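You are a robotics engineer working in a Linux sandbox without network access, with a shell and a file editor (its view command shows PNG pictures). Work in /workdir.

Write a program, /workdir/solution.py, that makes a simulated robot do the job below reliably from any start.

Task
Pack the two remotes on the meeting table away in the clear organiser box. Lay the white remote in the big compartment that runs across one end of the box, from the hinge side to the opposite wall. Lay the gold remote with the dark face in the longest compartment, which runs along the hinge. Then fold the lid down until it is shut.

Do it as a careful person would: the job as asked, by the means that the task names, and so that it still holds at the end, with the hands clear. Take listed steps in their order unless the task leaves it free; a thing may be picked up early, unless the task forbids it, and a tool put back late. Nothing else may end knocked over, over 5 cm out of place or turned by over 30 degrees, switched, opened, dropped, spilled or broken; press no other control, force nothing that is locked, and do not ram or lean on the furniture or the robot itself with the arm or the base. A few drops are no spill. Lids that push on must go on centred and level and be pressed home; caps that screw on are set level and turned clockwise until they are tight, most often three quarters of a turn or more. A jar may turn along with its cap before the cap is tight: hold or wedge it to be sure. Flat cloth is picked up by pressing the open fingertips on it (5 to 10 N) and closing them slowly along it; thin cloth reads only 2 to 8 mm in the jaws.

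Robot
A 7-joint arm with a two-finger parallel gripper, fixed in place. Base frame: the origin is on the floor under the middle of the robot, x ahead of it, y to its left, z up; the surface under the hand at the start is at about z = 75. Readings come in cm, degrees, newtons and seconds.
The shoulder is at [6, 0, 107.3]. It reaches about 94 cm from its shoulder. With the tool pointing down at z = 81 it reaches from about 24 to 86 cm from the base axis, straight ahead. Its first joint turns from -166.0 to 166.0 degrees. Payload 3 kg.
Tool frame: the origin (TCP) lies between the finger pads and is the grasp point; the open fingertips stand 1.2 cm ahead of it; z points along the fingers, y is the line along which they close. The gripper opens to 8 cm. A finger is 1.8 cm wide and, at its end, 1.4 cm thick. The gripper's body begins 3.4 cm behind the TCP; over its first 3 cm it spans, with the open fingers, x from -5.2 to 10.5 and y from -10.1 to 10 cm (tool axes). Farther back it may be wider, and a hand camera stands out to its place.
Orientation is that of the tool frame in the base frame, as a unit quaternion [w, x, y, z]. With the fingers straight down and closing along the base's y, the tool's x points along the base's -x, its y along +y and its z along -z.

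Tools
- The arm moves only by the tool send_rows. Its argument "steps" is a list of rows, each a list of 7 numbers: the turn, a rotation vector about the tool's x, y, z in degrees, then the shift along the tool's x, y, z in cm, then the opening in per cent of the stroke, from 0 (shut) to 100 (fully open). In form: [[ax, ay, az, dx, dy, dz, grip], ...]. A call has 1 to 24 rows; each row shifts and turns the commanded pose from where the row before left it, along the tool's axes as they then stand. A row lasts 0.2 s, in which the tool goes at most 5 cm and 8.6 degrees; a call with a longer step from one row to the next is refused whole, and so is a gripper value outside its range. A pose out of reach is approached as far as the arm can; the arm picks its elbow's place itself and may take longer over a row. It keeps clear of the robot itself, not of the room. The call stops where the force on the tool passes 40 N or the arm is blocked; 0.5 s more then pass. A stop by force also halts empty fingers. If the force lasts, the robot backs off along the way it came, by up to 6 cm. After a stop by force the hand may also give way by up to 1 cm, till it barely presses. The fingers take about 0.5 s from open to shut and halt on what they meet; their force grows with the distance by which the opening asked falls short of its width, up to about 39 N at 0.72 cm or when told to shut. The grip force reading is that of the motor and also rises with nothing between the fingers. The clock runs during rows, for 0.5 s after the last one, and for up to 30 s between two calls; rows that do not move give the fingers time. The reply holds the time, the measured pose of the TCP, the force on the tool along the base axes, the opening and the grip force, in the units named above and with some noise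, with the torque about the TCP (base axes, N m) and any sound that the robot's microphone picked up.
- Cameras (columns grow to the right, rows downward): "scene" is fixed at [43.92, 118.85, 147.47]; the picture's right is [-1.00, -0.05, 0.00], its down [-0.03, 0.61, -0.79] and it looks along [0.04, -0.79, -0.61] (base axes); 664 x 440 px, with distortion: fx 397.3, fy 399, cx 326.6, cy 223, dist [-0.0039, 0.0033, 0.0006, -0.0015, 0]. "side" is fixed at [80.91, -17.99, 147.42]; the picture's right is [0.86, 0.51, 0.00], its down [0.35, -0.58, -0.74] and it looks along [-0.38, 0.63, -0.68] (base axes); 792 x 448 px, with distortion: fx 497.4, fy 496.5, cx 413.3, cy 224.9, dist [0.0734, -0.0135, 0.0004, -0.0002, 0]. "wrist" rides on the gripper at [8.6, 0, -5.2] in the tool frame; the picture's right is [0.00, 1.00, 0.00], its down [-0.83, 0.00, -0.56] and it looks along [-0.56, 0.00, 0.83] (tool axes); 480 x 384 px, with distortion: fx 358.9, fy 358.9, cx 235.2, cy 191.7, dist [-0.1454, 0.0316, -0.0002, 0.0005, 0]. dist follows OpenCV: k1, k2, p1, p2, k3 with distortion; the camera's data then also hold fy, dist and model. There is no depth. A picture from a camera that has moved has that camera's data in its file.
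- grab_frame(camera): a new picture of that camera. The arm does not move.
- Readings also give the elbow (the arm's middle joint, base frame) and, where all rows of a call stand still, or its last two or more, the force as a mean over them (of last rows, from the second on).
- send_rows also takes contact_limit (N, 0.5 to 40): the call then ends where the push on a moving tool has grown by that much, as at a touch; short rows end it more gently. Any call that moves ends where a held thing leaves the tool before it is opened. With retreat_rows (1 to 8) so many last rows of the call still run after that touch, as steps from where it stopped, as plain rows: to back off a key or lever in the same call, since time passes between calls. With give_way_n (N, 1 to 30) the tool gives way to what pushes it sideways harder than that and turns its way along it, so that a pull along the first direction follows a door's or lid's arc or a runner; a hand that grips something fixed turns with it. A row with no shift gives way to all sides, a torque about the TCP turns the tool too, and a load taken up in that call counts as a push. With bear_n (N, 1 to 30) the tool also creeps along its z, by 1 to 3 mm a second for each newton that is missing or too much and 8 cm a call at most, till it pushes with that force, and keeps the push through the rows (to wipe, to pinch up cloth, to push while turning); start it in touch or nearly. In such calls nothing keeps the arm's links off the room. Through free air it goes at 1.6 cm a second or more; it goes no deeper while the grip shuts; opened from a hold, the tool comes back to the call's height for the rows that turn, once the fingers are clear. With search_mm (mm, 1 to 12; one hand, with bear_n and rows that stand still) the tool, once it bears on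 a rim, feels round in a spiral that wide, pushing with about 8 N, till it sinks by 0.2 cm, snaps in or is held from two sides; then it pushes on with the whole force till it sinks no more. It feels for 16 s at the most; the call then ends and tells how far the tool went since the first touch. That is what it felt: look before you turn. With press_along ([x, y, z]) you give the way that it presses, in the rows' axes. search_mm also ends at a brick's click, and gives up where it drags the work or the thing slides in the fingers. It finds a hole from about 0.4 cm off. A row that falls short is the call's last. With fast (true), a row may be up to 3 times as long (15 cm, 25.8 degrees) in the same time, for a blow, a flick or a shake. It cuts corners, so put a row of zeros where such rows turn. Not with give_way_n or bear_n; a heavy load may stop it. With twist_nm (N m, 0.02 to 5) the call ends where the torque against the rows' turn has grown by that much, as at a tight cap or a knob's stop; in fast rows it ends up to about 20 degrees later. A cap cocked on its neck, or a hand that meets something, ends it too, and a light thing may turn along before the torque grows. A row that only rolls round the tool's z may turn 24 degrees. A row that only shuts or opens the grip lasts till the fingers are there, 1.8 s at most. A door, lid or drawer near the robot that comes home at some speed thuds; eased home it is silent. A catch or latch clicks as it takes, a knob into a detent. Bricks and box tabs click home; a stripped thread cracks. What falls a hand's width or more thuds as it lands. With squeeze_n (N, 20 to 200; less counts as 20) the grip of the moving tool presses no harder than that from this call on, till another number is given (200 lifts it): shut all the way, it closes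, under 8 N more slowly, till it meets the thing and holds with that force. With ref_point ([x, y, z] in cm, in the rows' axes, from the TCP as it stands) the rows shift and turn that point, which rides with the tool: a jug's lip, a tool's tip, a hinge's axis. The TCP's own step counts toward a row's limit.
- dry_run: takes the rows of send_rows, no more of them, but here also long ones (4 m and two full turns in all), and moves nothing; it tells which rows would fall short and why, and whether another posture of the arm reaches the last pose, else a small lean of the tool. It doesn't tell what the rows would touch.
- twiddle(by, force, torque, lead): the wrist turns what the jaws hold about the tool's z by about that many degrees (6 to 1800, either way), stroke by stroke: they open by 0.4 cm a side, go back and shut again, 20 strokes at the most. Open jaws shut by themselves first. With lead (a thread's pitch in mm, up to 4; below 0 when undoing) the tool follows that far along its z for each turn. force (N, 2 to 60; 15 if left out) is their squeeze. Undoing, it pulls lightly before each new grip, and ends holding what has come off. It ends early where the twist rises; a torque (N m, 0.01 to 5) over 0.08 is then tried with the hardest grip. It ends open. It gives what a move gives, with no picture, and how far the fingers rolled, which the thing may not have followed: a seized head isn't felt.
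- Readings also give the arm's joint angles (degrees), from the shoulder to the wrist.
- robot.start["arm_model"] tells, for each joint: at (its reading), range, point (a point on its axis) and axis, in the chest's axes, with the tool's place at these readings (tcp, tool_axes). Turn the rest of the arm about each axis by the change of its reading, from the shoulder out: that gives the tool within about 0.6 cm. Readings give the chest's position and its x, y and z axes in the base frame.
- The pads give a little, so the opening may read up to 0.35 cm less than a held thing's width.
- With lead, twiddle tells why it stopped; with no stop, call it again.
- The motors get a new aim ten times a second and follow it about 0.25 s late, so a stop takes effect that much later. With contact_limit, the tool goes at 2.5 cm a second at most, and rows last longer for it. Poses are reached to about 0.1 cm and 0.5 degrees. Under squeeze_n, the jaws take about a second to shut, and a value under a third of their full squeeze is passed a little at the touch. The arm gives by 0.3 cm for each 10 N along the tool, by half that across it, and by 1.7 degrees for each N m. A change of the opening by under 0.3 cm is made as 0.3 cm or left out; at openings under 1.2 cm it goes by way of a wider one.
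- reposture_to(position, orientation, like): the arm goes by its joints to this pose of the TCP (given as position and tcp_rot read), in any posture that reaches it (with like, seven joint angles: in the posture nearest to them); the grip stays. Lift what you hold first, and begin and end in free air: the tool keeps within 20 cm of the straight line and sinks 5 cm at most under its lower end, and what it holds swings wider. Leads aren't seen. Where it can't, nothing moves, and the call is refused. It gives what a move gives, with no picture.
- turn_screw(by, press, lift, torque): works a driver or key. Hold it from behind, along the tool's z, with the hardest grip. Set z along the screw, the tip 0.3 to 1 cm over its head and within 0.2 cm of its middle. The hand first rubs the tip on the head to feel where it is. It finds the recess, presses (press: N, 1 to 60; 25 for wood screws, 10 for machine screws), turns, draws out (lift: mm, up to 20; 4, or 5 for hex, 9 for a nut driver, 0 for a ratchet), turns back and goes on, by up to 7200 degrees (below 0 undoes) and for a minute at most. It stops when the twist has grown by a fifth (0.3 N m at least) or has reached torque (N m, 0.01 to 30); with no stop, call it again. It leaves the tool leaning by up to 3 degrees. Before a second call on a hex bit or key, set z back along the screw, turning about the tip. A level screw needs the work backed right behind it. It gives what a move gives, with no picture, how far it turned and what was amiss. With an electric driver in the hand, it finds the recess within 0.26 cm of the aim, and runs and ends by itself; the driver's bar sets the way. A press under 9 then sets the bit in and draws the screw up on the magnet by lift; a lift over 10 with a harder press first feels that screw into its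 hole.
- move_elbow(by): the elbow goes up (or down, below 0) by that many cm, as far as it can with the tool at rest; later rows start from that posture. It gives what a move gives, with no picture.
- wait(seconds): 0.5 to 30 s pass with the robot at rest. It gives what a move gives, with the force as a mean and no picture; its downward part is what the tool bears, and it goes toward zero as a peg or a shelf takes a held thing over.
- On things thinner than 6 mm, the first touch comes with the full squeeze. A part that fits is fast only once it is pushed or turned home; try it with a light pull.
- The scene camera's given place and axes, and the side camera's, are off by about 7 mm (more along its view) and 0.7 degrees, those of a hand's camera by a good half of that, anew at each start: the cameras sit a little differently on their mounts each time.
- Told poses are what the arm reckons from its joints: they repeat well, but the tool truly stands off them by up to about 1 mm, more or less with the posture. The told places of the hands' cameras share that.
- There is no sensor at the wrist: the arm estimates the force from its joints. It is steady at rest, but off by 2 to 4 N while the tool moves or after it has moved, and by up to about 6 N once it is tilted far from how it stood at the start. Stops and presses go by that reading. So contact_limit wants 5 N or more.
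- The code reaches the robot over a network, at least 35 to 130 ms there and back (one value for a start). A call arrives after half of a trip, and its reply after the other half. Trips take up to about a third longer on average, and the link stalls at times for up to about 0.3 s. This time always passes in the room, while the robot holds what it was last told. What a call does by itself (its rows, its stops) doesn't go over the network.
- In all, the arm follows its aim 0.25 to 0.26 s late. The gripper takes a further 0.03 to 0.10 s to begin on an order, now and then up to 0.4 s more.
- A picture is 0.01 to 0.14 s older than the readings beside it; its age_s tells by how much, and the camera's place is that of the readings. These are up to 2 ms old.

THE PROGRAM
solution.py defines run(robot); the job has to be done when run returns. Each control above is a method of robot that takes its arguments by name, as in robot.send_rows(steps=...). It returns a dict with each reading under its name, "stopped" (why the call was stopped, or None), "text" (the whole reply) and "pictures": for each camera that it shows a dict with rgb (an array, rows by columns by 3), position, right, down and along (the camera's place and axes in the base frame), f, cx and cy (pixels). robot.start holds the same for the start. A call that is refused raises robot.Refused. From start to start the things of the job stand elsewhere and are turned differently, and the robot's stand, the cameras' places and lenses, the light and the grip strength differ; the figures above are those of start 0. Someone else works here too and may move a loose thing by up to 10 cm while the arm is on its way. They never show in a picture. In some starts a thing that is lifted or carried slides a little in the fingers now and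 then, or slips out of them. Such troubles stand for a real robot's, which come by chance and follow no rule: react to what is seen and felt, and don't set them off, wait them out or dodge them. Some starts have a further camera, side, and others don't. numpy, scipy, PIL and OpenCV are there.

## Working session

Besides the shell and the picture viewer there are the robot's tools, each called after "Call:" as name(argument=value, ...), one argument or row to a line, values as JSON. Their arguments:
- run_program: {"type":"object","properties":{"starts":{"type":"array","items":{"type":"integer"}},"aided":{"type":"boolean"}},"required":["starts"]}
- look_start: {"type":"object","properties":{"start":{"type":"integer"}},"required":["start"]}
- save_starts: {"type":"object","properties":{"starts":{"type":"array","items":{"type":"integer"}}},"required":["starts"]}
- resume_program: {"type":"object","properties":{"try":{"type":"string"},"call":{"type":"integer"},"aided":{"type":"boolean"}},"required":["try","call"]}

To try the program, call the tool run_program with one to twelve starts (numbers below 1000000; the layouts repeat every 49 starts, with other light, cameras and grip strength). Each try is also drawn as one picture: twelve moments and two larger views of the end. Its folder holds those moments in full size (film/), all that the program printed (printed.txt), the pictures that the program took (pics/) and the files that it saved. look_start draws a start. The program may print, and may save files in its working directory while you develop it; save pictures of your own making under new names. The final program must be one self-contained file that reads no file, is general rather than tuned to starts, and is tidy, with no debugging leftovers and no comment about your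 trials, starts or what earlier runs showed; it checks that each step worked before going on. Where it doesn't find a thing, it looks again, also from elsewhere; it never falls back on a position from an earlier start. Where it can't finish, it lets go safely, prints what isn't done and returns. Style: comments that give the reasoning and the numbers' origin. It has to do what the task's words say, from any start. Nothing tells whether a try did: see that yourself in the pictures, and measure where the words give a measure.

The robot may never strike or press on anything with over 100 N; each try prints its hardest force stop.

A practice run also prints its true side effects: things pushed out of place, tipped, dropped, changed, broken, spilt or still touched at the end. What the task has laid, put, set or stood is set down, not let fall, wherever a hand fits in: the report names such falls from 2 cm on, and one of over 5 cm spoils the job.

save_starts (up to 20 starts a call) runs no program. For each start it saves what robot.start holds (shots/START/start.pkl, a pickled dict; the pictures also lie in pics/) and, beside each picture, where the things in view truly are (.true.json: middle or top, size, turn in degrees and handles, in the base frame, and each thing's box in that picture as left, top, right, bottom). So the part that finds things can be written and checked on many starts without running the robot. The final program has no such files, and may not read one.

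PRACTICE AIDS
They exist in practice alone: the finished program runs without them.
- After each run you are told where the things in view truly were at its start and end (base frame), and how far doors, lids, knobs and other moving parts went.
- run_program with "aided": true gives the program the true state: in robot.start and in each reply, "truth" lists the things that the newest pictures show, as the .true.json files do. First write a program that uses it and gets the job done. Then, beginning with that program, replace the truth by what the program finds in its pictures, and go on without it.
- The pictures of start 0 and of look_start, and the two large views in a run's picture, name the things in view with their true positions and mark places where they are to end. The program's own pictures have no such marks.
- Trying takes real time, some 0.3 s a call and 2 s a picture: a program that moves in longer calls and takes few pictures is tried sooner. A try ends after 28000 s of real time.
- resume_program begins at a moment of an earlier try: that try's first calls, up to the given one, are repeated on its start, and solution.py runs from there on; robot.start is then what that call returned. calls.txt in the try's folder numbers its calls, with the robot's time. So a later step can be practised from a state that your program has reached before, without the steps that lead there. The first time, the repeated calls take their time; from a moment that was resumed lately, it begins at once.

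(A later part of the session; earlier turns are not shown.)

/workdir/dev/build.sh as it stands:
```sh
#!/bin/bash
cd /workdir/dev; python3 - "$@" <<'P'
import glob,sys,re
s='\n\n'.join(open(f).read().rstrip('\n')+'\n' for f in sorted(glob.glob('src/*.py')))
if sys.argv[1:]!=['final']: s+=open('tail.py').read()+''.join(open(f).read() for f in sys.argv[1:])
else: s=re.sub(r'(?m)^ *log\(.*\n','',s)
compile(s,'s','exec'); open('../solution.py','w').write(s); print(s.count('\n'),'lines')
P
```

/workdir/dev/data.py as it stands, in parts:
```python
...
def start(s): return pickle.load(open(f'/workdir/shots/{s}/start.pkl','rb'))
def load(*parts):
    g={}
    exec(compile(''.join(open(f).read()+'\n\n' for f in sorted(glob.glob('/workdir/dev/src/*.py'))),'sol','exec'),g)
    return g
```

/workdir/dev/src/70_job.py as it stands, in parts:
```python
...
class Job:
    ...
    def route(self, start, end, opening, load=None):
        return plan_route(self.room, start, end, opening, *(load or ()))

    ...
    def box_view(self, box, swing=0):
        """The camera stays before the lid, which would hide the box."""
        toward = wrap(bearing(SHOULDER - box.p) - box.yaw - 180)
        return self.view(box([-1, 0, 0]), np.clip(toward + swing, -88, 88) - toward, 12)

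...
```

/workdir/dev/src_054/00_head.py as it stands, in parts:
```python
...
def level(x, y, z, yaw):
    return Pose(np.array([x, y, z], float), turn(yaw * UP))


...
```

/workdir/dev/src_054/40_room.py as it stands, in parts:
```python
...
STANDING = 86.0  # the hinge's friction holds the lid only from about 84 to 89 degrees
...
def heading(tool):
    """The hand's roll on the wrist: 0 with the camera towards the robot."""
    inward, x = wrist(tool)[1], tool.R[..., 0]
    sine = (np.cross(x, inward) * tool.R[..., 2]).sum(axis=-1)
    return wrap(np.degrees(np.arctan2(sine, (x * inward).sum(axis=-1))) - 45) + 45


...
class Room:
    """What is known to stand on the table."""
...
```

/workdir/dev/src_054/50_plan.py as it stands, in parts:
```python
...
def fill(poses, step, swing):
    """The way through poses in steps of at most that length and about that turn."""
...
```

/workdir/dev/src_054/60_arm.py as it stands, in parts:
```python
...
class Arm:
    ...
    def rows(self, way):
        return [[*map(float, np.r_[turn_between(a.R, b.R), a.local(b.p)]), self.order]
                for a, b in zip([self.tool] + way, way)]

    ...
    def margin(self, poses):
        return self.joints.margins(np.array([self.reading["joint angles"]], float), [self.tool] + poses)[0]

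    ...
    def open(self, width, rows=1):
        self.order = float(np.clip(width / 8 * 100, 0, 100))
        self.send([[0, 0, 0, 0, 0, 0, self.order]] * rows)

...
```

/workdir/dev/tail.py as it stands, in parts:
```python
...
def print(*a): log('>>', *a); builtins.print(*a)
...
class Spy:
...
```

Call:
run_program(
  starts=[200,201,202,203,204,205,206,207,208,209,210,211],
)

```text
start 200: the program ran to its end; ended at 203 s after 98 calls; force stops 0; side effects: gold remote was let fall 3 cm into its place; picture: runs/055_start200/film.png
truly, at the start (base frame, cm): white office remote middle [52.9, 66.3, 75.9], turned 135.0 degrees; organiser's left compartment top [58.7, 42.7, 75.2], turned -90.0 degrees; gold remote middle [38.3, 46.4, 75.9], turned 112.0 degrees; organiser's long back compartment top [63.2, 25.8, 75.2], turned -90.0 degrees; organiser lid middle [69.1, 31.0, 90.4], turned to 86.0 degrees (shut 0.0, open 191.0); power key middle [37.1, 47.2, 76.9], slid to -0.0 (shut 0.0, open 0.1); fan key middle [37.6, 46.1, 76.9], slid to -0.0 (shut 0.0, open 0.1); mode key middle [38.0, 45.0, 76.9], slid to -0.0 (shut 0.0, open 0.1)
truly, at the end (base frame, cm): white office remote middle [59.0, 42.5, 76.1], turned 89.0 degrees; organiser's left compartment top [58.8, 42.7, 75.2], turned -90.0 degrees; gold remote middle [62.4, 27.3, 76.1], turned 175.0 degrees; organiser's long back compartment top [63.2, 25.8, 75.2], turned -90.0 degrees; organiser lid middle [58.7, 31.0, 81.3], turned to -0.0 degrees (shut 0.0, open 191.0); organiser latch middle [48.0, 31.0, 80.0], turned to 26.0 degrees (shut 0.0, open 80.0); organiser box middle [58.5, 31.0, 77.7], turned -90.0 degrees; power key middle [61.2, 26.5, 77.1], slid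 to -0.0 (shut 0.0, open 0.1); turbo key middle [61.3, 27.7, 77.1], slid to -0.0 (shut 0.0, open 0.1); light key middle [61.4, 28.6, 77.1], slid to -0.0 (shut 0.0, open 0.1); lock key middle [61.5, 29.6, 77.1], slid to -0.0 (shut 0.0, open 0.1); fan key middle [62.4, 26.4, 77.1], slid to -0.0 (shut 0.0, open 0.1); sleep key middle [62.5, 27.6, 77.1], slid to -0.0 (shut 0.0, open 0.1); plus key middle [61.8, 30.6, 77.1], slid to -0.0 (shut 0.0, open 0.1); quiet key middle [62.6, 28.5, 77.1], slid to -0.0 (shut 0.0, open 0.1); mode key middle [63.5, 26.3, 77.1], slid to -0.0 (shut 0.0, open 0.1)
truly, parts that move: organiser lid turns from 0 (shut) to 191 (open) degrees: 86 at the start, -0 to 86.1 on the way, -0 at the end; power key slides from 0 (shut) to 1 (open) mm: -0 at the start, -0 to -0 on the way, -0 at the end; fan key slides from 0 (shut) to 1 (open) mm: -0 at the start, -0 to -0 on the way, -0 at the end; mode key slides from 0 (shut) to 1 (open) mm: -0 at the start, -0 to -0 on the way, -0 at the end; organiser latch turns from 0 (shut) to 80 (open) degrees: 26 at the start, 26 to 26 on the way, 26 at the end; minus key slides from 0 (shut) to 1 (open) mm: -0 at the start, -0 to -0 on the way, -0 at the end; plus key slides from 0 (shut) to 1 (open) mm: -0 at the start, -0 to -0 on the way, -0 at the end; eco key slides from 0 (shut) to 1 (open) mm: -0 at the start, -0 to -0 on the way, -0 at the end

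start 201: the program ran to its end; ended at 438 s after 183 calls; force stops 1, the hardest at 40 N; side effects: gold remote was let fall 4 cm into its place; picture: runs/055_start201/film.png
truly, at the start (base frame, cm): white office remote middle [44.0, 60.0, 75.9], turned -14.0 degrees; organiser's left compartment top [63.7, 42.7, 75.2], turned -90.0 degrees; gold remote middle [46.1, 36.2, 75.9], turned -31.0 degrees; organiser's long back compartment top [68.2, 25.8, 75.2], turned -90.0 degrees; organiser lid middle [74.1, 31.0, 90.4], turned to 86.0 degrees (shut 0.0, open 191.0); organiser latch middle [72.0, 31.0, 101.0], turned to 26.0 degrees (shut 0.0, open 80.0); pen barrel middle [61.1, 5.9, 75.6], turned 176.0 degrees; pen barrel middle [63.7, 2.1, 75.6], turned 146.0 degrees; pen cap middle [66.1, 6.5, 75.8], turned 81.0 degrees; pen cap middle [68.1, 8.8, 75.8], turned -96.0 degrees
truly, at the end (base frame, cm): white office remote middle [63.6, 42.6, 76.1], turned -90.0 degrees; organiser's left compartment top [63.8, 42.7, 75.2], turned -90.0 degrees; gold remote middle [67.3, 25.2, 76.1], turned -5.0 degrees; organiser's long back compartment top [68.2, 25.8, 75.2], turned -90.0 degrees; organiser lid middle [63.7, 31.0, 81.3], turned to -0.0 degrees (shut 0.0, open 191.0); organiser latch middle [53.0, 31.0, 80.0], turned to 26.0 degrees (shut 0.0, open 80.0); organiser box middle [63.5, 31.0, 77.7], turned -90.0 degrees; eco key middle [66.1, 24.0, 77.1], slid to -0.0 (shut 0.0, open 0.1); timer key middle [66.0, 23.1, 77.1], slid to -0.0 (shut 0.0, open 0.1); swing key middle [66.2, 25.0, 77.1], slid to -0.0 (shut 0.0, open 0.1); mode key middle [66.3, 26.1, 77.1], slid to -0.0 (shut 0.0, open 0.1); minus key middle [66.1,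 22.0, 77.1], slid to -0.0 (shut 0.0, open 0.1); quiet key middle [67.2, 23.9, 77.1], slid to -0.0 (shut 0.0, open 0.1); clean key middle [67.1, 23.0, 77.1], slid to -0.0 (shut 0.0, open 0.1); sleep key middle [67.3, 24.9, 77.1], slid to -0.0 (shut 0.0, open 0.1); fan key middle [67.4, 26.0, 77.1], slid to -0.0 (shut 0.0, open 0.1)
truly, parts that move: organiser lid turns from 0 (shut) to 191 (open) degrees: 86 at the start, -0 to 86.2 on the way, -0 at the end; organiser latch turns from 0 (shut) to 80 (open) degrees: 26 at the start, 26 to 26 on the way, 26 at the end; plus key slides from 0 (shut) to 1 (open) mm: -0 at the start, -0 to -0 on the way, -0 at the end; lock key slides from 0 (shut) to 1 (open) mm: -0 at the start, -0 to -0 on the way, -0 at the end; light key slides from 0 (shut) to 1 (open) mm: -0 at the start, -0 to -0 on the way, -0 at the end; turbo key slides from 0 (shut) to 1 (open) mm: -0 at the start, -0 to -0 on the way, -0 at the end; clean key slides from 0 (shut) to 1 (open) mm: -0 at the start, -0 to -0 on the way, -0 at the end; quiet key slides from 0 (shut) to 1 (open) mm: -0 at the start, -0 to -0 on the way, -0 at the end
Mishap: stopped in row 6: the held thing left the tool; the commanded pose is now the measured one
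Mishap: stopped in row 7: the force on the tool passed its limit at 40 N (the readings are from after the stop); the commanded pose is now the measured one

start 202: the program ran to its end; ended at 239 s after 110 calls; force stops 0; side effects: gold remote was let fall 3 cm into its place; picture: runs/055_start202/film.png
truly, at the start (base frame, cm): white office remote middle [37.5, 69.3, 75.9], turned -101.0 degrees; organiser's left compartment top [53.7, 37.7, 75.2], turned -90.0 degrees; gold remote middle [34.8, 36.0, 75.9], turned -178.0 degrees; organiser's long back compartment top [58.2, 20.8, 75.2], turned -90.0 degrees; organiser lid middle [64.1, 26.0, 90.4], turned to 86.0 degrees (shut 0.0, open 191.0); plus key middle [33.8, 39.3, 76.9], slid to -0.0 (shut 0.0, open 0.1); power key middle [33.7, 35.2, 76.9], slid to -0.0 (shut 0.0, open 0.1)
truly, at the end (base frame, cm): white office remote middle [53.8, 37.8, 76.1], turned -89.0 degrees; organiser's left compartment top [53.7, 37.7, 75.2], turned -90.0 degrees; gold remote middle [56.8, 21.2, 76.1], turned -173.0 degrees; organiser's long back compartment top [58.2, 20.8, 75.2], turned -90.0 degrees; organiser lid middle [53.7, 26.0, 81.3], turned to -0.0 degrees (shut 0.0, open 191.0); organiser latch middle [43.1, 26.0, 79.9], turned to 24.4 degrees (shut 0.0, open 80.0); organiser box middle [53.5, 26.0, 77.7], turned -90.0 degrees; light key middle [55.5, 22.3, 77.1], slid to -0.0 (shut 0.0, open 0.1); turbo key middle [55.6, 21.3, 77.1], slid to -0.0 (shut 0.0, open 0.1); power key middle [55.7, 20.2, 77.1], slid to -0.0 (shut 0.0, open 0.1); plus key middle [55.5, 24.3, 77.1], slid to -0.0 (shut 0.0, open 0.1); quiet key middle [56.6, 22.4, 77.1], slid to -0.0 (shut 0.0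, open 0.1); fan key middle [56.9, 20.3, 77.1], slid to -0.0 (shut 0.0, open 0.1); minus key middle [57.2, 24.6, 77.1], slid to -0.0 (shut 0.0, open 0.1); eco key middle [57.7, 22.6, 77.1], slid to -0.0 (shut 0.0, open 0.1); mode key middle [58.0, 20.5, 77.1], slid to -0.0 (shut 0.0, open 0.1)
truly, parts that move: organiser lid turns from 0 (shut) to 191 (open) degrees: 86 at the start, -0 to 86.8 on the way, -0 at the end; plus key slides from 0 (shut) to 1 (open) mm: -0 at the start, -0 to -0 on the way, -0 at the end; power key slides from 0 (shut) to 1 (open) mm: -0 at the start, -0 to -0 on the way, -0 at the end; organiser latch turns from 0 (shut) to 80 (open) degrees: 26 at the start, 24.4 to 26 on the way, 24.4 at the end; minus key slides from 0 (shut) to 1 (open) mm: -0 at the start, -0 to -0 on the way, -0 at the end; mode key slides from 0 (shut) to 1 (open) mm: -0 at the start, -0 to -0 on the way, -0 at the end; fan key slides from 0 (shut) to 1 (open) mm: -0 at the start, -0 to -0 on the way, -0 at the end; swing key slides from 0 (shut) to 1 (open) mm: -0 at the start, -0 to -0 on the way, -0 at the end

start 203: the program ran to its end; ended at 222 s after 150 calls; force stops 0; side effects: gold remote was let fall 4 cm into its place; picture: runs/055_start203/film.png
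truly, at the start (base frame, cm): white office remote middle [62.2, 67.4, 75.9], turned 126.0 degrees; organiser's left compartment top [53.7, 47.7, 75.2], turned -90.0 degrees; gold remote middle [33.4, 15.6, 75.9], turned -143.0 degrees; organiser's long back compartment top [58.2, 30.8, 75.2], turned -90.0 degrees; organiser lid middle [64.1, 36.0, 90.4], turned to 86.0 degrees (shut 0.0, open 191.0); organiser latch middle [62.0, 36.0, 101.0], turned to 26.0 degrees (shut 0.0, open 80.0); minus key middle [32.1, 18.8, 76.9], slid to -0.0 (shut 0.0, open 0.1); plus key middle [30.7, 17.7, 76.9], slid to -0.0 (shut 0.0, open 0.1); pen barrel middle [51.2, 10.9, 75.6], turned 176.0 degrees
truly, at the end (base frame, cm): white office remote middle [53.3, 46.9, 76.1], turned 93.0 degrees; organiser's left compartment top [53.7, 47.7, 75.2], turned -90.0 degrees; gold remote middle [58.0, 32.7, 76.1], turned 175.0 degrees; organiser's long back compartment top [58.2, 30.8, 75.2], turned -90.0 degrees; organiser lid middle [64.1, 36.0, 90.4], turned to 86.0 degrees (shut 0.0, open 191.0); plus key middle [57.4, 36.1, 77.1], slid to -0.0 (shut 0.0, open 0.1); lock key middle [57.1, 35.0, 77.1], slid to -0.0 (shut 0.0, open 0.1); organiser latch middle [62.0, 36.0, 101.0], turned to 26.0 degrees (shut 0.0, open 80.0); clean key middle [58.2, 34.9, 77.1], slid to -0.0 (shut 0.0, open 0.1); minus key middle [59.2, 35.9, 77.1], slid to -0.0 (shut 0.0, open 0.1); light key middle [57.0, 34.1, 77.1], slid to -0.0 (shut 0.0, open 0.1); quiet key middle [58.2, 34.0, 77.1], slid to -0.0 (shut 0.0, open 0.1); timer key middle [59.4, 34.8, 77.1], slid to -0.0 (shut 0.0, open 0.1); organiser box middle [53.5, 36.0, 77.7], turned -90.0 degrees; eco key middle [59.3, 33.9, 77.1],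 slid to -0.0 (shut 0.0, open 0.1); eco key middle [56.2, 45.8, 77.1], slid to -0.0 (shut 0.0, open 0.1)
truly, parts that move: organiser lid turns from 0 (shut) to 191 (open) degrees: 86 at the start, 86 to 86 on the way, 86 at the end; organiser latch turns from 0 (shut) to 80 (open) degrees: 26 at the start, 26 to 26 on the way, 26 at the end; minus key slides from 0 (shut) to 1 (open) mm: -0 at the start, -0 to -0 on the way, -0 at the end; plus key slides from 0 (shut) to 1 (open) mm: -0 at the start, -0 to -0 on the way, -0 at the end; power key slides from 0 (shut) to 1 (open) mm: -0 at the start, -0 to -0 on the way, -0 at the end; mode key slides from 0 (shut) to 1 (open) mm: -0 at the start, -0 to -0 on the way, -0 at the end; fan key slides from 0 (shut) to 1 (open) mm: -0 at the start, -0 to -0 on the way, -0 at the end; timer key slides from 0 (shut) to 1 (open) mm: -0 at the start, -0 to -0 on the way, -0 at the end
Mishap: stopped in row 15: the held thing left the tool; the commanded pose is now the measured one
Mishap: stopped in row 5: the held thing left the tool; the commanded pose is now the measured one
Mishap: stopped in row 1: the held thing left the tool; the commanded pose is now the measured one
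Mishap: the box has been moved
Mishap: there is no clear way for the hand
Mishap: there is no clear way for the hand
Mishap: there is no clear way for the hand
Mishap: there is no clear way for the hand
Mishap: there is no clear way for the hand
Mishap: there is no clear way for the hand
Mishap: there is no clear way for the hand
Mishap: there is no clear way for the hand
Mishap: there is no clear way for the hand
Mishap: there is no clear way for the hand
Mishap: there is no clear way for the hand
Mishap: there is no clear way for the hand
Mishap: there is no clear way for the hand
Mishap: there is no clear way for the hand
Mishap: there is no clear way for the hand
Mishap: there is no clear way for the hand
Mishap: there is no clear way for the hand
Giving up: too many steps went wrong
Not done: the gold remote is not in its compartment; the lid is not shut

start 204: the program ran to its end; ended at 207 s after 109 calls; force stops 0; side effects: none; picture: runs/055_start204/film.png
truly, at the start (base frame, cm): white office remote middle [49.0, 72.7, 75.9], turned -76.0 degrees; organiser's left compartment top [53.7, 42.7, 75.2], turned -90.0 degrees; gold remote middle [30.8, 7.8, 75.9], turned -70.0 degrees; organiser's long back compartment top [58.2, 25.8, 75.2], turned -90.0 degrees; organiser lid middle [64.1, 31.0, 90.4], turned to 86.0 degrees (shut 0.0, open 191.0); organiser latch middle [62.0, 31.0, 101.0], turned to 26.0 degrees (shut 0.0, open 80.0)
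truly, at the end (base frame, cm): white office remote middle [53.8, 42.7, 76.1], turned -90.0 degrees; organiser's left compartment top [53.8, 42.7, 75.2], turned -90.0 degrees; gold remote middle [57.8, 23.6, 76.1], turned -3.0 degrees; organiser's long back compartment top [58.2, 25.8, 75.2], turned -90.0 degrees; organiser lid middle [53.7, 31.0, 81.3], turned to -0.0 degrees (shut 0.0, open 191.0); organiser latch middle [43.0, 31.0, 80.0], turned to 26.0 degrees (shut 0.0, open 80.0); organiser box middle [53.5, 31.0, 77.7], turned -90.0 degrees; swing key middle [56.6, 23.4, 77.1], slid to -0.0 (shut 0.0, open 0.1); mode key middle [56.7, 24.5, 77.1], slid to -0.0 (shut 0.0, open 0.1); eco key middle [56.6, 22.4, 77.1], slid to -0.0 (shut 0.0, open 0.1); timer key middle [56.5, 21.5, 77.1], slid to -0.0 (shut 0.0, open 0.1); minus key middle [56.7, 20.4, 77.1], slid to -0.0 (shut 0.0, open 0.1); sleep key middle [57.7, 23.3, 77.1], slid to -0.0 (shut 0.0, open 0.1); fan key middle [57.8, 24.5, 77.1], slid to -0.0 (shut 0.0, open 0.1); clean key middle [57.7, 21.4, 77.1], slid to -0.0 (shut 0.0, open 0.1); turbo key middle [58.9, 23.3, 77.1], slid to -0.0 (shut 0.0, open 0.1)
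truly, parts that move: organiser lid turns from 0 (shut) to 191 (open) degrees: 86 at the start, -0 to 86.2 on the way, -0 at the end; organiser latch turns from 0 (shut) to 80 (open) degrees: 26 at the start, 26 to 26 on the way, 26 at the end; mode key slides from 0 (shut) to 1 (open) mm: -0 at the start, -0 to -0 on the way, -0 at the end; power key slides from 0 (shut) to 1 (open) mm: -0 at the start, -0 to -0 on the way, -0 at the end; fan key slides from 0 (shut) to 1 (open) mm: -0 at the start, -0 to -0 on the way, -0 at the end; plus key slides from 0 (shut) to 1 (open) mm: -0 at the start, -0 to -0 on the way, -0 at the end; swing key slides from 0 (shut) to 1 (open) mm: -0 at the start, -0 to -0 on the way, -0 at the end; sleep key slides from 0 (shut) to 1 (open) mm: -0 at the start, -0 to -0 on the way, -0 at the end

start 205: the program ran to its end; ended at 172 s after 96 calls; force stops 0; side effects: none; picture: runs/055_start205/film.png
truly, at the start (base frame, cm): white office remote middle [42.8, 68.9, 75.9], turned -101.0 degrees; organiser's left compartment top [46.7, 43.5, 75.2], turned -45.0 degrees; gold remote middle [26.2, 37.1, 75.9], turned -81.0 degrees; organiser's long back compartment top [61.7, 34.7, 75.2], turned -45.0 degrees; organiser lid middle [62.3, 42.5, 90.4], turned to 86.0 degrees (shut 0.0, open 191.0)
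truly, at the end (base frame, cm): white office remote middle [46.4, 42.9, 76.1], turned -44.0 degrees; organiser's left compartment top [46.7, 43.5, 75.2], turned -45.0 degrees; gold remote middle [60.1, 35.4, 76.1], turned -140.0 degrees; organiser's long back compartment top [61.8, 34.8, 75.2], turned -45.0 degrees; organiser lid middle [55.0, 35.2, 81.3], turned to -0.0 degrees (shut 0.0, open 191.0); organiser latch middle [47.5, 27.6, 80.0], turned to 26.0 degrees (shut 0.0, open 80.0); lock key middle [44.5, 39.2, 77.1], slid to -0.0 (shut 0.0, open 0.1); light key middle [45.3, 40.0, 77.1], slid to -0.0 (shut 0.0, open 0.1); clean key middle [43.6, 40.1, 77.1], slid to -0.0 (shut 0.0, open 0.1); organiser box middle [54.8, 35.0, 77.7], turned -45.0 degrees; turbo key middle [46.0, 40.7, 77.1], slid to -0.0 (shut 0.0, open 0.1); quiet key middle [44.4, 40.9, 77.1], slid to -0.0 (shut 0.0, open 0.1); timer key middle [42.7, 41.0, 77.1], slid to -0.0 (shut 0.0, open 0.1); sleep key middle [45.1, 41.6, 77.1], slid to -0.0 (shut 0.0, open 0.1); eco key middle [43.4, 41.7, 77.1], slid to -0.0 (shut 0.0, open 0.1); fan key middle [46.7, 42.0, 77.1], slid to -0.0 (shut 0.0, open 0.1)
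truly, parts that move: organiser lid turns from 0 (shut) to 191 (open) degrees: 86 at the start, -0 to 86 on the way, -0 at the end; organiser latch turns from 0 (shut) to 80 (open) degrees: 26 at the start, 26 to 26 on the way, 26 at the end; minus key slides from 0 (shut) to 1 (open) mm: -0 at the start, -0 to -0 on the way, -0 at the end; plus key slides from 0 (shut) to 1 (open) mm: -0 at the start, -0 to -0 on the way, -0 at the end; fan key slides from 0 (shut) to 1 (open) mm: -0 at the start, -0 to -0 on the way, -0 at the end; power key slides from 0 (shut) to 1 (open) mm: -0 at the start, -0 to -0 on the way, -0 at the end; mode key slides from 0 (shut) to 1 (open) mm: -0 at the start, -0 to -0 on the way, -0 at the end; light key slides from 0 (shut) to 1 (open) mm: -0 at the start, -0 to -0 on the way, -0 at the end

start 206: the program ran to its end; ended at 247 s after 107 calls; force stops 0; side effects: gold remote was let fall 3 cm into its place; picture: runs/055_start206/film.png
truly, at the start (base frame, cm): white office remote middle [50.4, 63.5, 75.9], turned 153.0 degrees; organiser's left compartment top [58.7, 42.7, 75.2], turned -90.0 degrees; gold remote middle [40.3, 45.5, 75.9], turned 139.0 degrees; organiser's long back compartment top [63.2, 25.8, 75.2], turned -90.0 degrees; organiser lid middle [69.1, 31.0, 90.4], turned to 86.0 degrees (shut 0.0, open 191.0)
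truly, at the end (base frame, cm): white office remote middle [59.0, 42.5, 76.1], turned 90.0 degrees; organiser's left compartment top [58.6, 42.7, 75.2], turned -90.0 degrees; gold remote middle [62.2, 26.7, 76.1], turned -6.0 degrees; organiser's long back compartment top [63.1, 25.8, 75.2], turned -90.0 degrees; organiser lid middle [58.6, 31.0, 81.3], turned to -0.0 degrees (shut 0.0, open 191.0); organiser latch middle [47.9, 30.9, 80.0], turned to 26.0 degrees (shut 0.0, open 80.0); organiser box middle [58.3, 31.0, 77.7], turned -90.0 degrees; timer key middle [60.8, 24.6, 77.1], slid to -0.0 (shut 0.0, open 0.1); eco key middle [60.9, 25.6, 77.1], slid to -0.0 (shut 0.0, open 0.1); minus key middle [60.9, 23.5, 77.1], slid to -0.0 (shut 0.0, open 0.1); swing key middle [61.0, 26.5, 77.1], slid to -0.0 (shut 0.0, open 0.1); mode key middle [61.1, 27.7, 77.1], slid to -0.0 (shut 0.0, open 0.1); clean key middle [61.9, 24.5, 77.1], slid to -0.0 (shut 0.0, open 0.1); quiet key middle [62.0, 25.5, 77.1], slid to -0.0 (shut 0.0, open 0.1); sleep key middle [62.1, 26.4, 77.1], slid to -0.0 (shut 0.0, open 0.1); fan key middle [62.2, 27.6, 77.1], slid to -0.0 (shut 0.0, open 0.1)
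truly, parts that move: organiser lid turns from 0 (shut) to 191 (open) degrees: 86 at the start, -0 to 86.2 on the way, -0 at the end; organiser latch turns from 0 (shut) to 80 (open) degrees: 26 at the start, 26 to 26 on the way, 26 at the end; mode key slides from 0 (shut) to 1 (open) mm: -0 at the start, -0 to -0 on the way, -0 at the end; swing key slides from 0 (shut) to 1 (open) mm: -0 at the start, -0 to -0 on the way, -0 at the end; fan key slides from 0 (shut) to 1 (open) mm: -0 at the start, -0 to -0 on the way, -0 at the end; eco key slides from 0 (shut) to 1 (open) mm: -0 at the start, -0 to -0 on the way, -0 at the end; sleep key slides from 0 (shut) to 1 (open) mm: -0 at the start, -0 to -0 on the way, -0 at the end; timer key slides from 0 (shut) to 1 (open) mm: -0 at the start, -0 to -0 on the way, -0 at the end

start 207: the program ran to its end; ended at 324 s after 179 calls; force stops 0; side effects: none; picture: runs/055_start207/film.png
truly, at the start (base frame, cm): white office remote middle [55.7, 61.1, 75.9], turned 23.0 degrees; organiser's left compartment top [60.8, 29.3, 75.2], turned -45.0 degrees; gold remote middle [46.1, 22.2, 75.9], turned -128.0 degrees; organiser's long back compartment top [75.9, 20.5, 75.2], turned -45.0 degrees; organiser lid middle [76.4, 28.4, 90.4], turned to 86.0 degrees (shut 0.0, open 191.0); turbo key middle [45.1, 21.5, 76.9], slid to -0.0 (shut 0.0, open 0.1); light key middle [44.4, 22.1, 76.9], slid to -0.0 (shut 0.0, open 0.1); power key middle [46.0, 20.8, 76.9], slid to -0.0 (shut 0.0, open 0.1); lock key middle [43.6, 22.7, 76.9], slid to -0.0 (shut 0.0, open 0.1); plus key middle [42.9, 23.6, 76.9], slid to -0.0 (shut 0.0, open 0.1); sleep key middle [45.8, 22.4, 76.9], slid to -0.0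 (shut 0.0, open 0.1); quiet key middle [45.1, 23.0, 76.9], slid to -0.0 (shut 0.0, open 0.1); fan key middle [46.7, 21.7, 76.9], slid to -0.0 (shut 0.0, open 0.1); clean key middle [44.3, 23.6, 76.9], slid to -0.0 (shut 0.0, open 0.1); eco key middle [45.8, 23.9, 76.9], slid to -0.0 (shut 0.0, open 0.1); mode key middle [47.4, 22.6, 76.9], slid to -0.0 (shut 0.0, open 0.1)
truly, at the end (base frame, cm): white office remote middle [61.0, 29.7, 76.1], turned 135.0 degrees; organiser's left compartment top [60.8, 29.3, 75.2], turned -45.0 degrees; gold remote middle [74.8, 20.9, 76.1], turned -143.0 degrees; organiser's long back compartment top [75.8, 20.5, 75.2], turned -45.0 degrees; organiser lid middle [69.0, 21.0, 81.3], turned to -0.0 degrees (shut 0.0, open 191.0); organiser latch middle [61.5, 13.4, 80.0], turned to 26.0 degrees (shut 0.0, open 80.0); minus key middle [61.3, 27.8, 77.1], slid to -0.0 (shut 0.0, open 0.1); power key middle [60.2, 28.8, 77.1], slid to -0.0 (shut 0.0, open 0.1); organiser box middle [68.9, 20.8, 77.7], turned -45.0 degrees; plus key middle [59.1, 29.9, 77.1], slid to -0.0 (shut 0.0, open 0.1); mode key middle [62.0, 29.4, 77.1], slid to -0.0 (shut 0.0, open 0.1); fan key middle [60.7, 30.6, 77.1], slid to -0.0 (shut 0.0, open 0.1); swing key middle [63.2, 30.1, 77.1], slid to -0.0 (shut 0.0, open 0.1); sleep key middle [62.3, 31.0, 77.1], slid to -0.0 (shut 0.0, open 0.1); turbo key middle [61.4, 31.9, 77.1], slid to -0.0 (shut 0.0, open 0.1); eco key middle [64.0, 30.8, 77.1], slid to -0.0 (shut 0.0, open 0.1)
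truly, parts that move: organiser lid turns from 0 (shut) to 191 (open) degrees: 86 at the start, -0 to 86.1 on the way, -0 at the end; turbo key slides from 0 (shut) to 1 (open) mm: -0 at the start, -0 to -0 on the way, -0 at the end; light key slides from 0 (shut) to 1 (open) mm: -0 at the start, -0 to -0 on the way, -0 at the end; power key slides from 0 (shut) to 1 (open) mm: -0 at the start, -0 to -0 on the way, -0 at the end; lock key slides from 0 (shut) to 1 (open) mm: -0 at the start, -0 to -0 on the way, -0 at the end; plus key slides from 0 (shut) to 1 (open) mm: -0 at the start, -0 to -0 on the way, -0 at the end; sleep key slides from 0 (shut) to 1 (open) mm: -0 at the start, -0 to -0 on the way, -0 at the end; quiet key slides from 0 (shut) to 1 (open) mm: -0 at the start, -0 to -0 on the way, -0 at the end
Mishap: stopped in row 7: the held thing left the tool; the commanded pose is now the measured one
Mishap: stopped in row 7: the held thing left the tool; the commanded pose is now the measured one
Mishap: stopped in row 5: the held thing left the tool; the commanded pose is now the measured one

start 208: the program ran to its end; ended at 200 s after 101 calls; force stops 0; side effects: none; picture: runs/055_start208/film.png
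truly, at the start (base frame, cm): white office remote middle [20.3, 81.0, 75.9], turned -43.0 degrees; organiser's left compartment top [39.6, 50.5, 75.2], turned -45.0 degrees; gold remote middle [22.8, 40.7, 75.9], turned -155.0 degrees; organiser's long back compartment top [54.7, 41.7, 75.2], turned -45.0 degrees; organiser lid middle [55.2, 49.6, 90.4], turned to 86.0 degrees (shut 0.0, open 191.0); organiser latch middle [53.7, 48.1, 101.0], turned to 26.0 degrees (shut 0.0, open 80.0); mode key middle [24.2, 40.4, 76.9], slid to -0.0 (shut 0.0, open 0.1); organiser box middle [47.7, 42.0, 77.7], turned -45.0 degrees
truly, at the end (base frame, cm): white office remote middle [39.4, 50.2, 76.1], turned -46.0 degrees; organiser's left compartment top [39.7, 50.6, 75.2], turned -45.0 degrees; gold remote middle [54.3, 44.8, 76.1], turned -140.0 degrees; organiser's long back compartment top [54.7, 41.8, 75.2], turned -45.0 degrees; organiser lid middle [47.9, 42.3, 81.3], turned to -0.0 degrees (shut 0.0, open 191.0); organiser latch middle [40.3, 34.7, 80.0], turned to 26.0 degrees (shut 0.0, open 80.0); organiser box middle [47.7, 42.1, 77.7], turned -45.0 degrees; lock key middle [37.5, 46.5, 77.1], slid to -0.0 (shut 0.0, open 0.1); light key middle [38.2, 47.3, 77.1], slid to -0.0 (shut 0.0, open 0.1); clean key middle [36.6, 47.5, 77.1], slid to -0.0 (shut 0.0, open 0.1); turbo key middle [39.0, 48.0, 77.1], slid to -0.0 (shut 0.0, open 0.1); quiet key middle [37.4, 48.2, 77.1], slid to -0.0 (shut 0.0, open 0.1); timer key middle [35.7, 48.4, 77.1], slid to -0.0 (shut 0.0, open 0.1); sleep key middle [38.1, 49.0, 77.1], slid to -0.0 (shut 0.0, open 0.1); eco key middle [36.5, 49.1, 77.1], slid to -0.0 (shut 0.0, open 0.1); fan key middle [39.7, 49.3, 77.1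], slid to -0.0 (shut 0.0, open 0.1)
truly, parts that move: organiser lid turns from 0 (shut) to 191 (open) degrees: 86 at the start, -0 to 86 on the way, -0 at the end; organiser latch turns from 0 (shut) to 80 (open) degrees: 26 at the start, 26 to 26 on the way, 26 at the end; mode key slides from 0 (shut) to 1 (open) mm: -0 at the start, -0 to -0 on the way, -0 at the end; fan key slides from 0 (shut) to 1 (open) mm: -0 at the start, -0 to -0 on the way, -0 at the end; swing key slides from 0 (shut) to 1 (open) mm: -0 at the start, -0 to -0 on the way, -0 at the end; power key slides from 0 (shut) to 1 (open) mm: -0 at the start, -0 to -0 on the way, -0 at the end; sleep key slides from 0 (shut) to 1 (open) mm: -0 at the start, -0 to -0 on the way, -0 at the end; eco key slides from 0 (shut) to 1 (open) mm: -0 at the start, -0 to -0 on the way, -0 at the end
Mishap: stopped in row 3: the held thing left the tool; the commanded pose is now the measured one

start 209: the program ran to its end; ended at 218 s after 119 calls; force stops 0; side effects: white office remote was let fall 3 cm into its place; picture: runs/055_start209/film.png
truly, at the start (base frame, cm): white office remote middle [53.9, 62.8, 75.9], turned 104.0 degrees; organiser's left compartment top [58.7, 37.7, 75.2], turned -90.0 degrees; gold remote middle [35.6, 41.3, 75.9], turned -111.0 degrees; organiser's long back compartment top [63.2, 20.8, 75.2], turned -90.0 degrees; organiser lid middle [69.1, 26.0, 90.4], turned to 86.0 degrees (shut 0.0, open 191.0); organiser latch middle [67.0, 26.0, 101.0], turned to 26.0 degrees (shut 0.0, open 80.0); pen barrel middle [56.2, 0.9, 75.6], turned 176.0 degrees; pen barrel middle [58.7, -2.9, 75.6], turned 146.0 degrees; pen cap middle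 [61.1, 1.5, 75.8], turned 81.0 degrees; pen cap middle [63.1, 3.7, 75.8], turned -96.0 degrees
truly, at the end (base frame, cm): white office remote middle [59.4, 37.4, 76.1], turned 88.0 degrees; organiser's left compartment top [58.7, 37.7, 75.2], turned -90.0 degrees; gold remote middle [62.8, 22.1, 76.1], turned 173.0 degrees; organiser's long back compartment top [63.2, 20.8, 75.2], turned -90.0 degrees; organiser lid middle [58.7, 25.9, 81.3], turned to -0.0 degrees (shut 0.0, open 191.0); organiser latch middle [48.0, 25.9, 80.0], turned to 26.0 degrees (shut 0.0, open 80.0); organiser box middle [58.4, 25.9, 77.7], turned -90.0 degrees; power key middle [61.5, 21.4, 77.1], slid to -0.0 (shut 0.0, open 0.1); turbo key middle [61.7, 22.5, 77.1], slid to -0.0 (shut 0.0, open 0.1); light key middle [61.8, 23.4, 77.1], slid to -0.0 (shut 0.0, open 0.1); fan key middle [62.7, 21.2, 77.1], slid to -0.0 (shut 0.0, open 0.1); plus key middle [62.3, 25.5, 77.1], slid to -0.0 (shut 0.0, open 0.1); mode key middle [63.8, 21.1, 77.1], slid to -0.0 (shut 0.0, open 0.1); minus key middle [64.1, 25.2, 77.1], slid to -0.0 (shut 0.0, open 0.1); minus key middle [58.2, 36.0, 77.1], slid to -0.0 (shut 0.0, open 0.1); power key middle [58.2, 37.5, 77.1], slid to -0.0 (shut 0.0, open 0.1)
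truly, parts that move: organiser lid turns from 0 (shut) to 191 (open) degrees: 86 at the start, -0 to 86.1 on the way, -0 at the end; organiser latch turns from 0 (shut) to 80 (open) degrees: 26 at the start, 26 to 26 on the way, 26 at the end; power key slides from 0 (shut) to 1 (open) mm: -0 at the start, -0 to -0 on the way, -0 at the end; fan key slides from 0 (shut) to 1 (open) mm: -0 at the start, -0 to -0 on the way, -0 at the end; turbo key slides from 0 (shut) to 1 (open) mm: -0 at the start, -0 to -0 on the way, -0 at the end; mode key slides from 0 (shut) to 1 (open) mm: -0 at the start, -0 to -0 on the way, -0 at the end; sleep key slides from 0 (shut) to 1 (open) mm: -0 at the start, -0 to -0 on the way, -0 at the end; light key slides from 0 (shut) to 1 (open) mm: -0 at the start, -0 to -0 on the way, -0 at the end

start 210: the program ran to its end; ended at 191 s after 99 calls; force stops 0; side effects: gold remote was let fall 4 cm into its place; picture: runs/055_start210/film.png
truly, at the start (base frame, cm): white office remote middle [45.9, 63.6, 75.9], turned -168.0 degrees; organiser's left compartment top [63.7, 37.7, 75.2], turned -90.0 degrees; gold remote middle [40.7, 39.9, 75.9], turned 159.0 degrees; organiser's long back compartment top [68.2, 20.8, 75.2], turned -90.0 degrees; organiser lid middle [74.1, 26.0, 90.4], turned to 86.0 degrees (shut 0.0, open 191.0)
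truly, at the end (base frame, cm): white office remote middle [63.0, 37.8, 76.1], turned -89.0 degrees; organiser's left compartment top [63.8, 37.7, 75.2], turned -90.0 degrees; gold remote middle [67.7, 22.3, 76.1], turned 173.0 degrees; organiser's long back compartment top [68.2, 20.8, 75.2], turned -90.0 degrees; organiser lid middle [63.7, 26.0, 81.3], turned to -0.0 degrees (shut 0.0, open 191.0); organiser latch middle [53.1, 26.0, 80.0], turned to 26.0 degrees (shut 0.0, open 80.0); organiser box middle [63.5, 26.0, 77.7], turned -90.0 degrees; power key middle [66.5, 21.6, 77.1], slid to -0.0 (shut 0.0, open 0.1); turbo key middle [66.6, 22.7, 77.1], slid to -0.0 (shut 0.0, open 0.1); lock key middle [66.8, 24.6, 77.1], slid to -0.0 (shut 0.0, open 0.1); fan key middle [67.6, 21.4, 77.1], slid to -0.0 (shut 0.0, open 0.1); sleep key middle [67.7, 22.6, 77.1], slid to -0.0 (shut 0.0, open 0.1); plus key middle [67.2, 25.6, 77.1], slid to -0.0 (shut 0.0, open 0.1); quiet key middle [67.8, 23.5, 77.1], slid to -0.0 (shut 0.0, open 0.1); mode key middle [68.7, 21.3, 77.1], slid to -0.0 (shut 0.0, open 0.1); lock key middle [59.0, 36.5, 77.1], slid to -0.0 (shut 0.0, open 0.1)
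truly, parts that move: organiser lid turns from 0 (shut) to 191 (open) degrees: 86 at the start, -0 to 86 on the way, -0 at the end; organiser latch turns from 0 (shut) to 80 (open) degrees: 26 at the start, 26 to 26 on the way, 26 at the end; mode key slides from 0 (shut) to 1 (open) mm: -0 at the start, -0 to -0 on the way, -0 at the end; swing key slides from 0 (shut) to 1 (open) mm: -0 at the start, -0 to -0 on the way, -0 at the end; fan key slides from 0 (shut) to 1 (open) mm: -0 at the start, -0 to -0 on the way, -0 at the end; eco key slides from 0 (shut) to 1 (open) mm: -0 at the start, -0 to -0 on the way, -0 at the end; sleep key slides from 0 (shut) to 1 (open) mm: -0 at the start, -0 to -0 on the way, -0 at the end; power key slides from 0 (shut) to 1 (open) mm: -0 at the start, -0 to -0 on the way, -0 at the end

start 211: the program ran to its end; ended at 322 s after 194 calls; force stops 0; side effects: gold remote was let fall 2 cm into its place; picture: runs/055_start211/film.png
truly, at the start (base frame, cm): white office remote middle [14.7, 74.5, 75.9], turned 6.0 degrees; organiser's left compartment top [42.3, 53.7, 75.2], turned 0.0 degrees; gold remote middle [57.7, 27.7, 75.9], turned 90.0 degrees; organiser's long back compartment top [59.2, 58.2, 75.2], turned 0.0 degrees; organiser lid middle [54.0, 64.1, 90.4], turned to 86.0 degrees (shut 0.0, open 191.0)
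truly, at the end (base frame, cm): white office remote middle [42.3, 53.3, 76.1], turned 0.0 degrees; organiser's left compartment top [42.3, 53.7, 75.2], turned 0.0 degrees; gold remote middle [59.3, 57.4, 76.1], turned 99.0 degrees; organiser's long back compartment top [59.2, 58.2, 75.2], turned 0.0 degrees; organiser lid middle [54.0, 53.7, 81.3], turned to -0.0 degrees (shut 0.0, open 191.0); organiser latch middle [54.0, 43.0, 80.0], turned to 26.0 degrees (shut 0.0, open 80.0); lock key middle [43.5, 49.4, 77.1], slid to -0.0 (shut 0.0, open 0.1); clean key middle [42.3, 49.4, 77.1], slid to -0.0 (shut 0.0, open 0.1); light key middle [43.5, 50.5, 77.1], slid to -0.0 (shut 0.0, open 0.1); timer key middle [41.0, 49.4, 77.1], slid to -0.0 (shut 0.0, open 0.1); quiet key middle [42.3, 50.5, 77.1], slid to -0.0 (shut 0.0, open 0.1); turbo key middle [43.6, 51.5, 77.1], slid to -0.0 (shut 0.0, open 0.1); eco key middle [41.0, 50.5, 77.1], slid to -0.0 (shut 0.0, open 0.1); sleep key middle [42.3, 51.5, 77.1], slid to -0.0 (shut 0.0, open 0.1); swing key middle [41.0, 51.6, 77.1], slid to -0.0 (shut 0.0, open 0.1); fan key middle [43.2, 52.9, 77.1], slid to -0.0 (shut 0.0, open 0.1)
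truly, parts that move: organiser lid turns from 0 (shut) to 191 (open) degrees: 86 at the start, -0 to 86 on the way, -0 at the end; organiser latch turns from 0 (shut) to 80 (open) degrees: 26 at the start, 26 to 26 on the way, 26 at the end; power key slides from 0 (shut) to 1 (open) mm: -0 at the start, -0 to -0 on the way, -0 at the end; fan key slides from 0 (shut) to 1 (open) mm: -0 at the start, -0 to -0 on the way, -0 at the end; mode key slides from 0 (shut) to 1 (open) mm: -0 at the start, -0 to -0 on the way, -0 at the end; plus key slides from 0 (shut) to 1 (open) mm: -0 at the start, -0 to -0 on the way, -0 at the end; minus key slides from 0 (shut) to 1 (open) mm: -0 at the start, -0 to -0 on the way, -0 at the end; turbo key slides from 0 (shut) to 1 (open) mm: -0 at the start, -0 to -0 on the way, -0 at the end
Mishap: stopped in row 12: the held thing left the tool; the commanded pose is now the measured one
Mishap: stopped in row 4: the held thing left the tool; the commanded pose is now the measured one
Mishap: stopped in row 6: the held thing left the tool; the commanded pose is now the measured one
Mishap: stopped in row 5: the held thing left the tool; the commanded pose is now the measured one
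```

View /workdir/runs/055_start203/film.png

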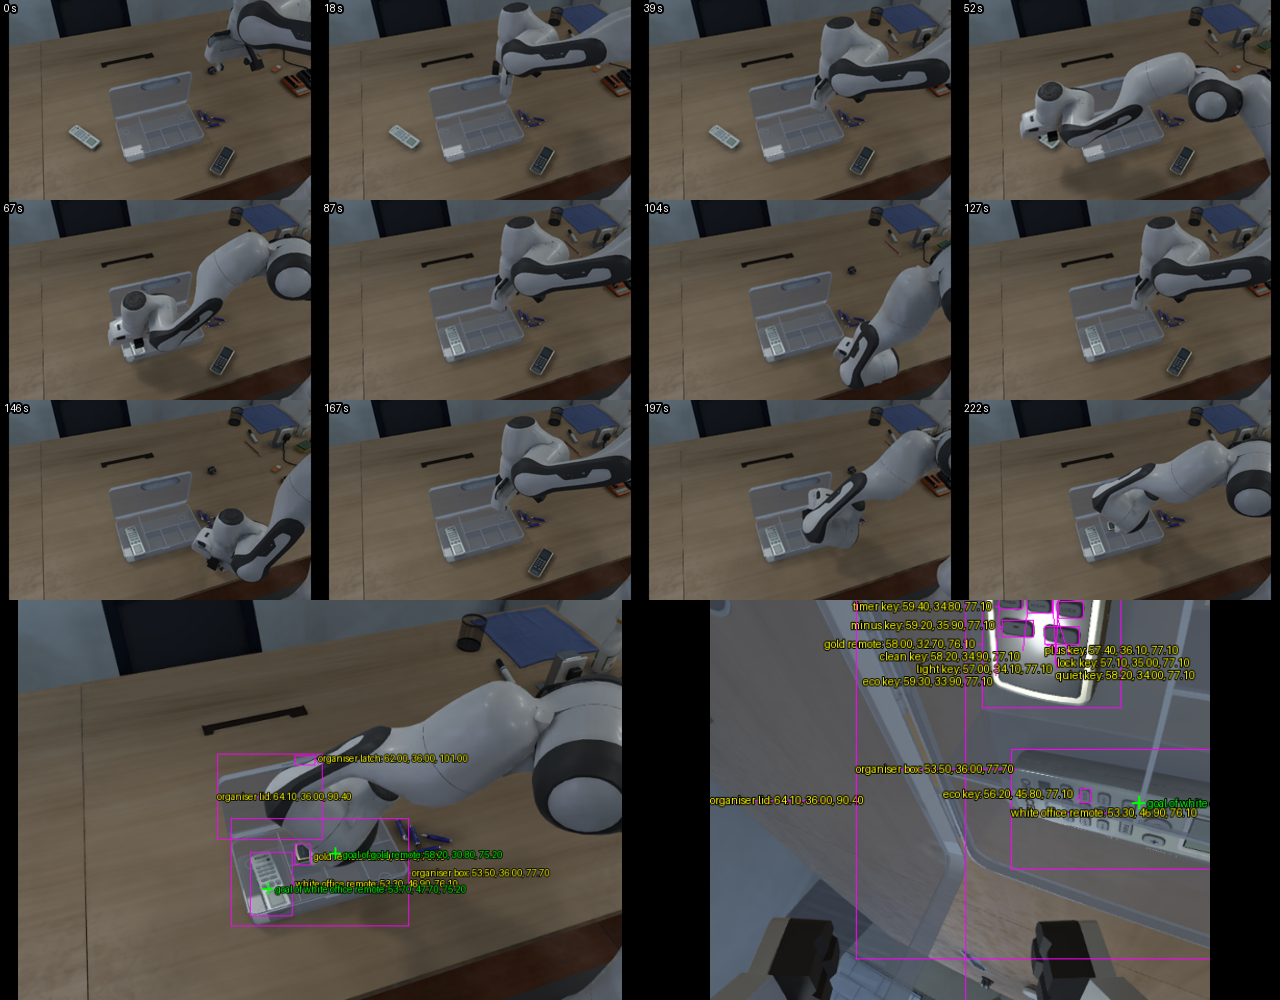

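```bash
cd /workdir/runs/055_start203; tail -45 calls.txt | cut -c1-230; ls; ls pics | tail -12
```

```text
106 179.0 s dry_run
107 180.8 s dry_run
108 181.8 s send_rows
109 182.0 s dry_run
110 185.8 s send_rows
111 185.9 s grab_frame
112 187.6 s send_rows
113 189.7 s send_rows
114 191.2 s send_rows
115 191.3 s grab_frame
116 192.9 s send_rows
117 193.0 s grab_frame
118 193.8 s dry_run
119 197.3 s send_rows
120 199.3 s send_rows
121 199.4 s grab_frame
122 201.2 s dry_run
123 201.3 s dry_run
124 202.5 s send_rows
125 202.6 s grab_frame
126 204.9 s dry_run
127 205.6 s dry_run
128 207.0 s send_rows
129 209.0 s send_rows
130 209.1 s grab_frame
131 212.4 s send_rows
132 214.0 s send_rows
133 215.6 s send_rows
134 216.0 s dry_run
135 216.4 s dry_run
136 216.7 s dry_run
137 217.1 s dry_run
138 217.4 s dry_run
139 217.8 s dry_run
140 218.2 s dry_run
141 218.5 s dry_run
142 218.8 s dry_run
143 219.2 s dry_run
144 219.5 s dry_run
145 219.9 s dry_run
146 220.2 s dry_run
147 220.6 s dry_run
148 221.0 s dry_run
149 221.4 s dry_run
150 221.8 s dry_run
calls.txt
film
film.png
pics
printed.txt
solution.py
131_wrist.json
131_wrist.png
135_wrist.json
135_wrist.png
137_wrist.json
137_wrist.png
142_wrist.json
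142_wrist.png
146_wrist.json
146_wrist.png
152_wrist.json
152_wrist.png
```

```bash
cd /workdir/dev; cat x51.py; cat > x60.py <<'P'

def run(robot):
    r = Spy(robot); s = robot.start
    builtins.print(s['position'], s['joint angles'], s['tcp_rot'])
    s = dict(s); s['pictures'] = {}
    o = r.grab_frame(camera='wrist'); s['pictures'].update(o['pictures'])
    for c in ('scene',):
        s['pictures'].update(r.grab_frame(camera=c)['pictures'])
    if 'arm_model' not in s:
        s0 = pickle.load(open('/workdir/shots/7/start.pkl', 'rb'))
        for k in ('arm_model', 'chest position', 'chest axes'): s[k] = s0[k]
    r.start = s
    job = Job(r); job.room = Room(level(53.5, 36.0, 0, 0), STANDING)
    end = job.box_view(job.room.box)
    way = job.route(job.arm.tool, end, job.arm.opening)
    builtins.print('heading', heading(job.arm.tool), [(p.p.round(1), p.R[:, 2].round(2), round(float(heading(p)))) for p in way])
    builtins.print('margin', job.arm.margin(way))
    builtins.print(robot.dry_run(steps=job.arm.rows(fill([job.arm.tool] + way, 8, 32)))['text'])
P
./build.sh x60.py
```

```text
def run(robot):
    spy = Spy(robot); pics = {}
    for cam in ('scene', 'side', 'wrist'):
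        try: pics[cam] = spy.grab_frame(camera=cam)['pictures'][cam]
        except robot.Refused: pass
    spy.start = dict(robot.start, pictures=pics)
    _survey = Job.survey
    def first(self):
        if self.room is None:
            self.room = Room(spy.box(), STANDING); self.untwist()
        _survey(self)
    Job.survey = first
    _run(spy)
1763 lines
```

Call:
resume_program(
  try="055_start203",
  call=133,
  aided=true,
)

```text
start 203: the program ran to its end; ended at 216 s after 3 calls; force stops 0; side effects: gold remote was let fall 4 cm into its place; picture: runs/056_start203/film.png
truly, at the start (base frame, cm): white office remote middle [62.2, 67.4, 75.9], turned 126.0 degrees; organiser's left compartment top [53.7, 47.7, 75.2], turned -90.0 degrees; gold remote middle [33.4, 15.6, 75.9], turned -143.0 degrees; organiser's long back compartment top [58.2, 30.8, 75.2], turned -90.0 degrees; organiser lid middle [64.1, 36.0, 90.4], turned to 86.0 degrees (shut 0.0, open 191.0); organiser latch middle [62.0, 36.0, 101.0], turned to 26.0 degrees (shut 0.0, open 80.0); minus key middle [32.1, 18.8, 76.9], slid to -0.0 (shut 0.0, open 0.1); plus key middle [30.7, 17.7, 76.9], slid to -0.0 (shut 0.0, open 0.1); pen barrel middle [51.2, 10.9, 75.6], turned 176.0 degrees
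truly, at the end (base frame, cm): white office remote middle [53.3, 46.9, 76.1], turned 93.0 degrees; organiser's left compartment top [53.7, 47.7, 75.2], turned -90.0 degrees; gold remote middle [58.0, 32.7, 76.1], turned 175.0 degrees; organiser's long back compartment top [58.2, 30.8, 75.2], turned -90.0 degrees; organiser lid middle [64.1, 36.0, 90.4], turned to 86.0 degrees (shut 0.0, open 191.0); plus key middle [57.4, 36.1, 77.1], slid to -0.0 (shut 0.0, open 0.1); lock key middle [57.1, 35.0, 77.1], slid to -0.0 (shut 0.0, open 0.1); organiser latch middle [62.0, 36.0, 101.0], turned to 26.0 degrees (shut 0.0, open 80.0); clean key middle [58.2, 34.9, 77.1], slid to -0.0 (shut 0.0, open 0.1); minus key middle [59.2, 35.9, 77.1], slid to -0.0 (shut 0.0, open 0.1); light key middle [57.0, 34.1, 77.1], slid to -0.0 (shut 0.0, open 0.1); quiet key middle [58.2, 34.0, 77.1], slid to -0.0 (shut 0.0, open 0.1); timer key middle [59.4, 34.8, 77.1], slid to -0.0 (shut 0.0, open 0.1); organiser box middle [53.5, 36.0, 77.7], turned -90.0 degrees; eco key middle [59.3, 33.9, 77.1], slid to -0.0 (shut 0.0, open 0.1); eco key middle [56.2, 45.8, 77.1], slid to -0.0 (shut 0.0, open 0.1)
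truly, parts that move: organiser lid turns from 0 (shut) to 191 (open) degrees: 86 at the start, 86 to 86 on the way, 86 at the end; organiser latch turns from 0 (shut) to 80 (open) degrees: 26 at the start, 26 to 26 on the way, 26 at the end; minus key slides from 0 (shut) to 1 (open) mm: -0 at the start, -0 to -0 on the way, -0 at the end; plus key slides from 0 (shut) to 1 (open) mm: -0 at the start, -0 to -0 on the way, -0 at the end; power key slides from 0 (shut) to 1 (open) mm: -0 at the start, -0 to -0 on the way, -0 at the end; fan key slides from 0 (shut) to 1 (open) mm: -0 at the start, -0 to -0 on the way, -0 at the end; lock key slides from 0 (shut) to 1 (open) mm: -0 at the start, -0 to -0 on the way, -0 at the end; clean key slides from 0 (shut) to 1 (open) mm: -0 at the start, -0 to -0 on the way, -0 at the end
[56.52, 37.31, 89.67] [38.2, 27.7, 10.6, 117.5, 86.9, -14.1, -126.4] [0.309, -0.617, 0.722, -0.056]
heading 41.06964470623004 [(array([50.5, 37.3, 89.7]), array([ 0.51,  0.3 , -0.8 ]), 35), (array([ 43. ,  28.7, 107. ]), array([-0., -0., -1.]), 0)]
margin -38.410470974438624
would fall short: row 3, 4 (row 3: joint 5, 6 at its end (1 is at the shoulder); short by 5.7 cm and 16.0 degrees; another posture of the arm reaches the last pose)
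```

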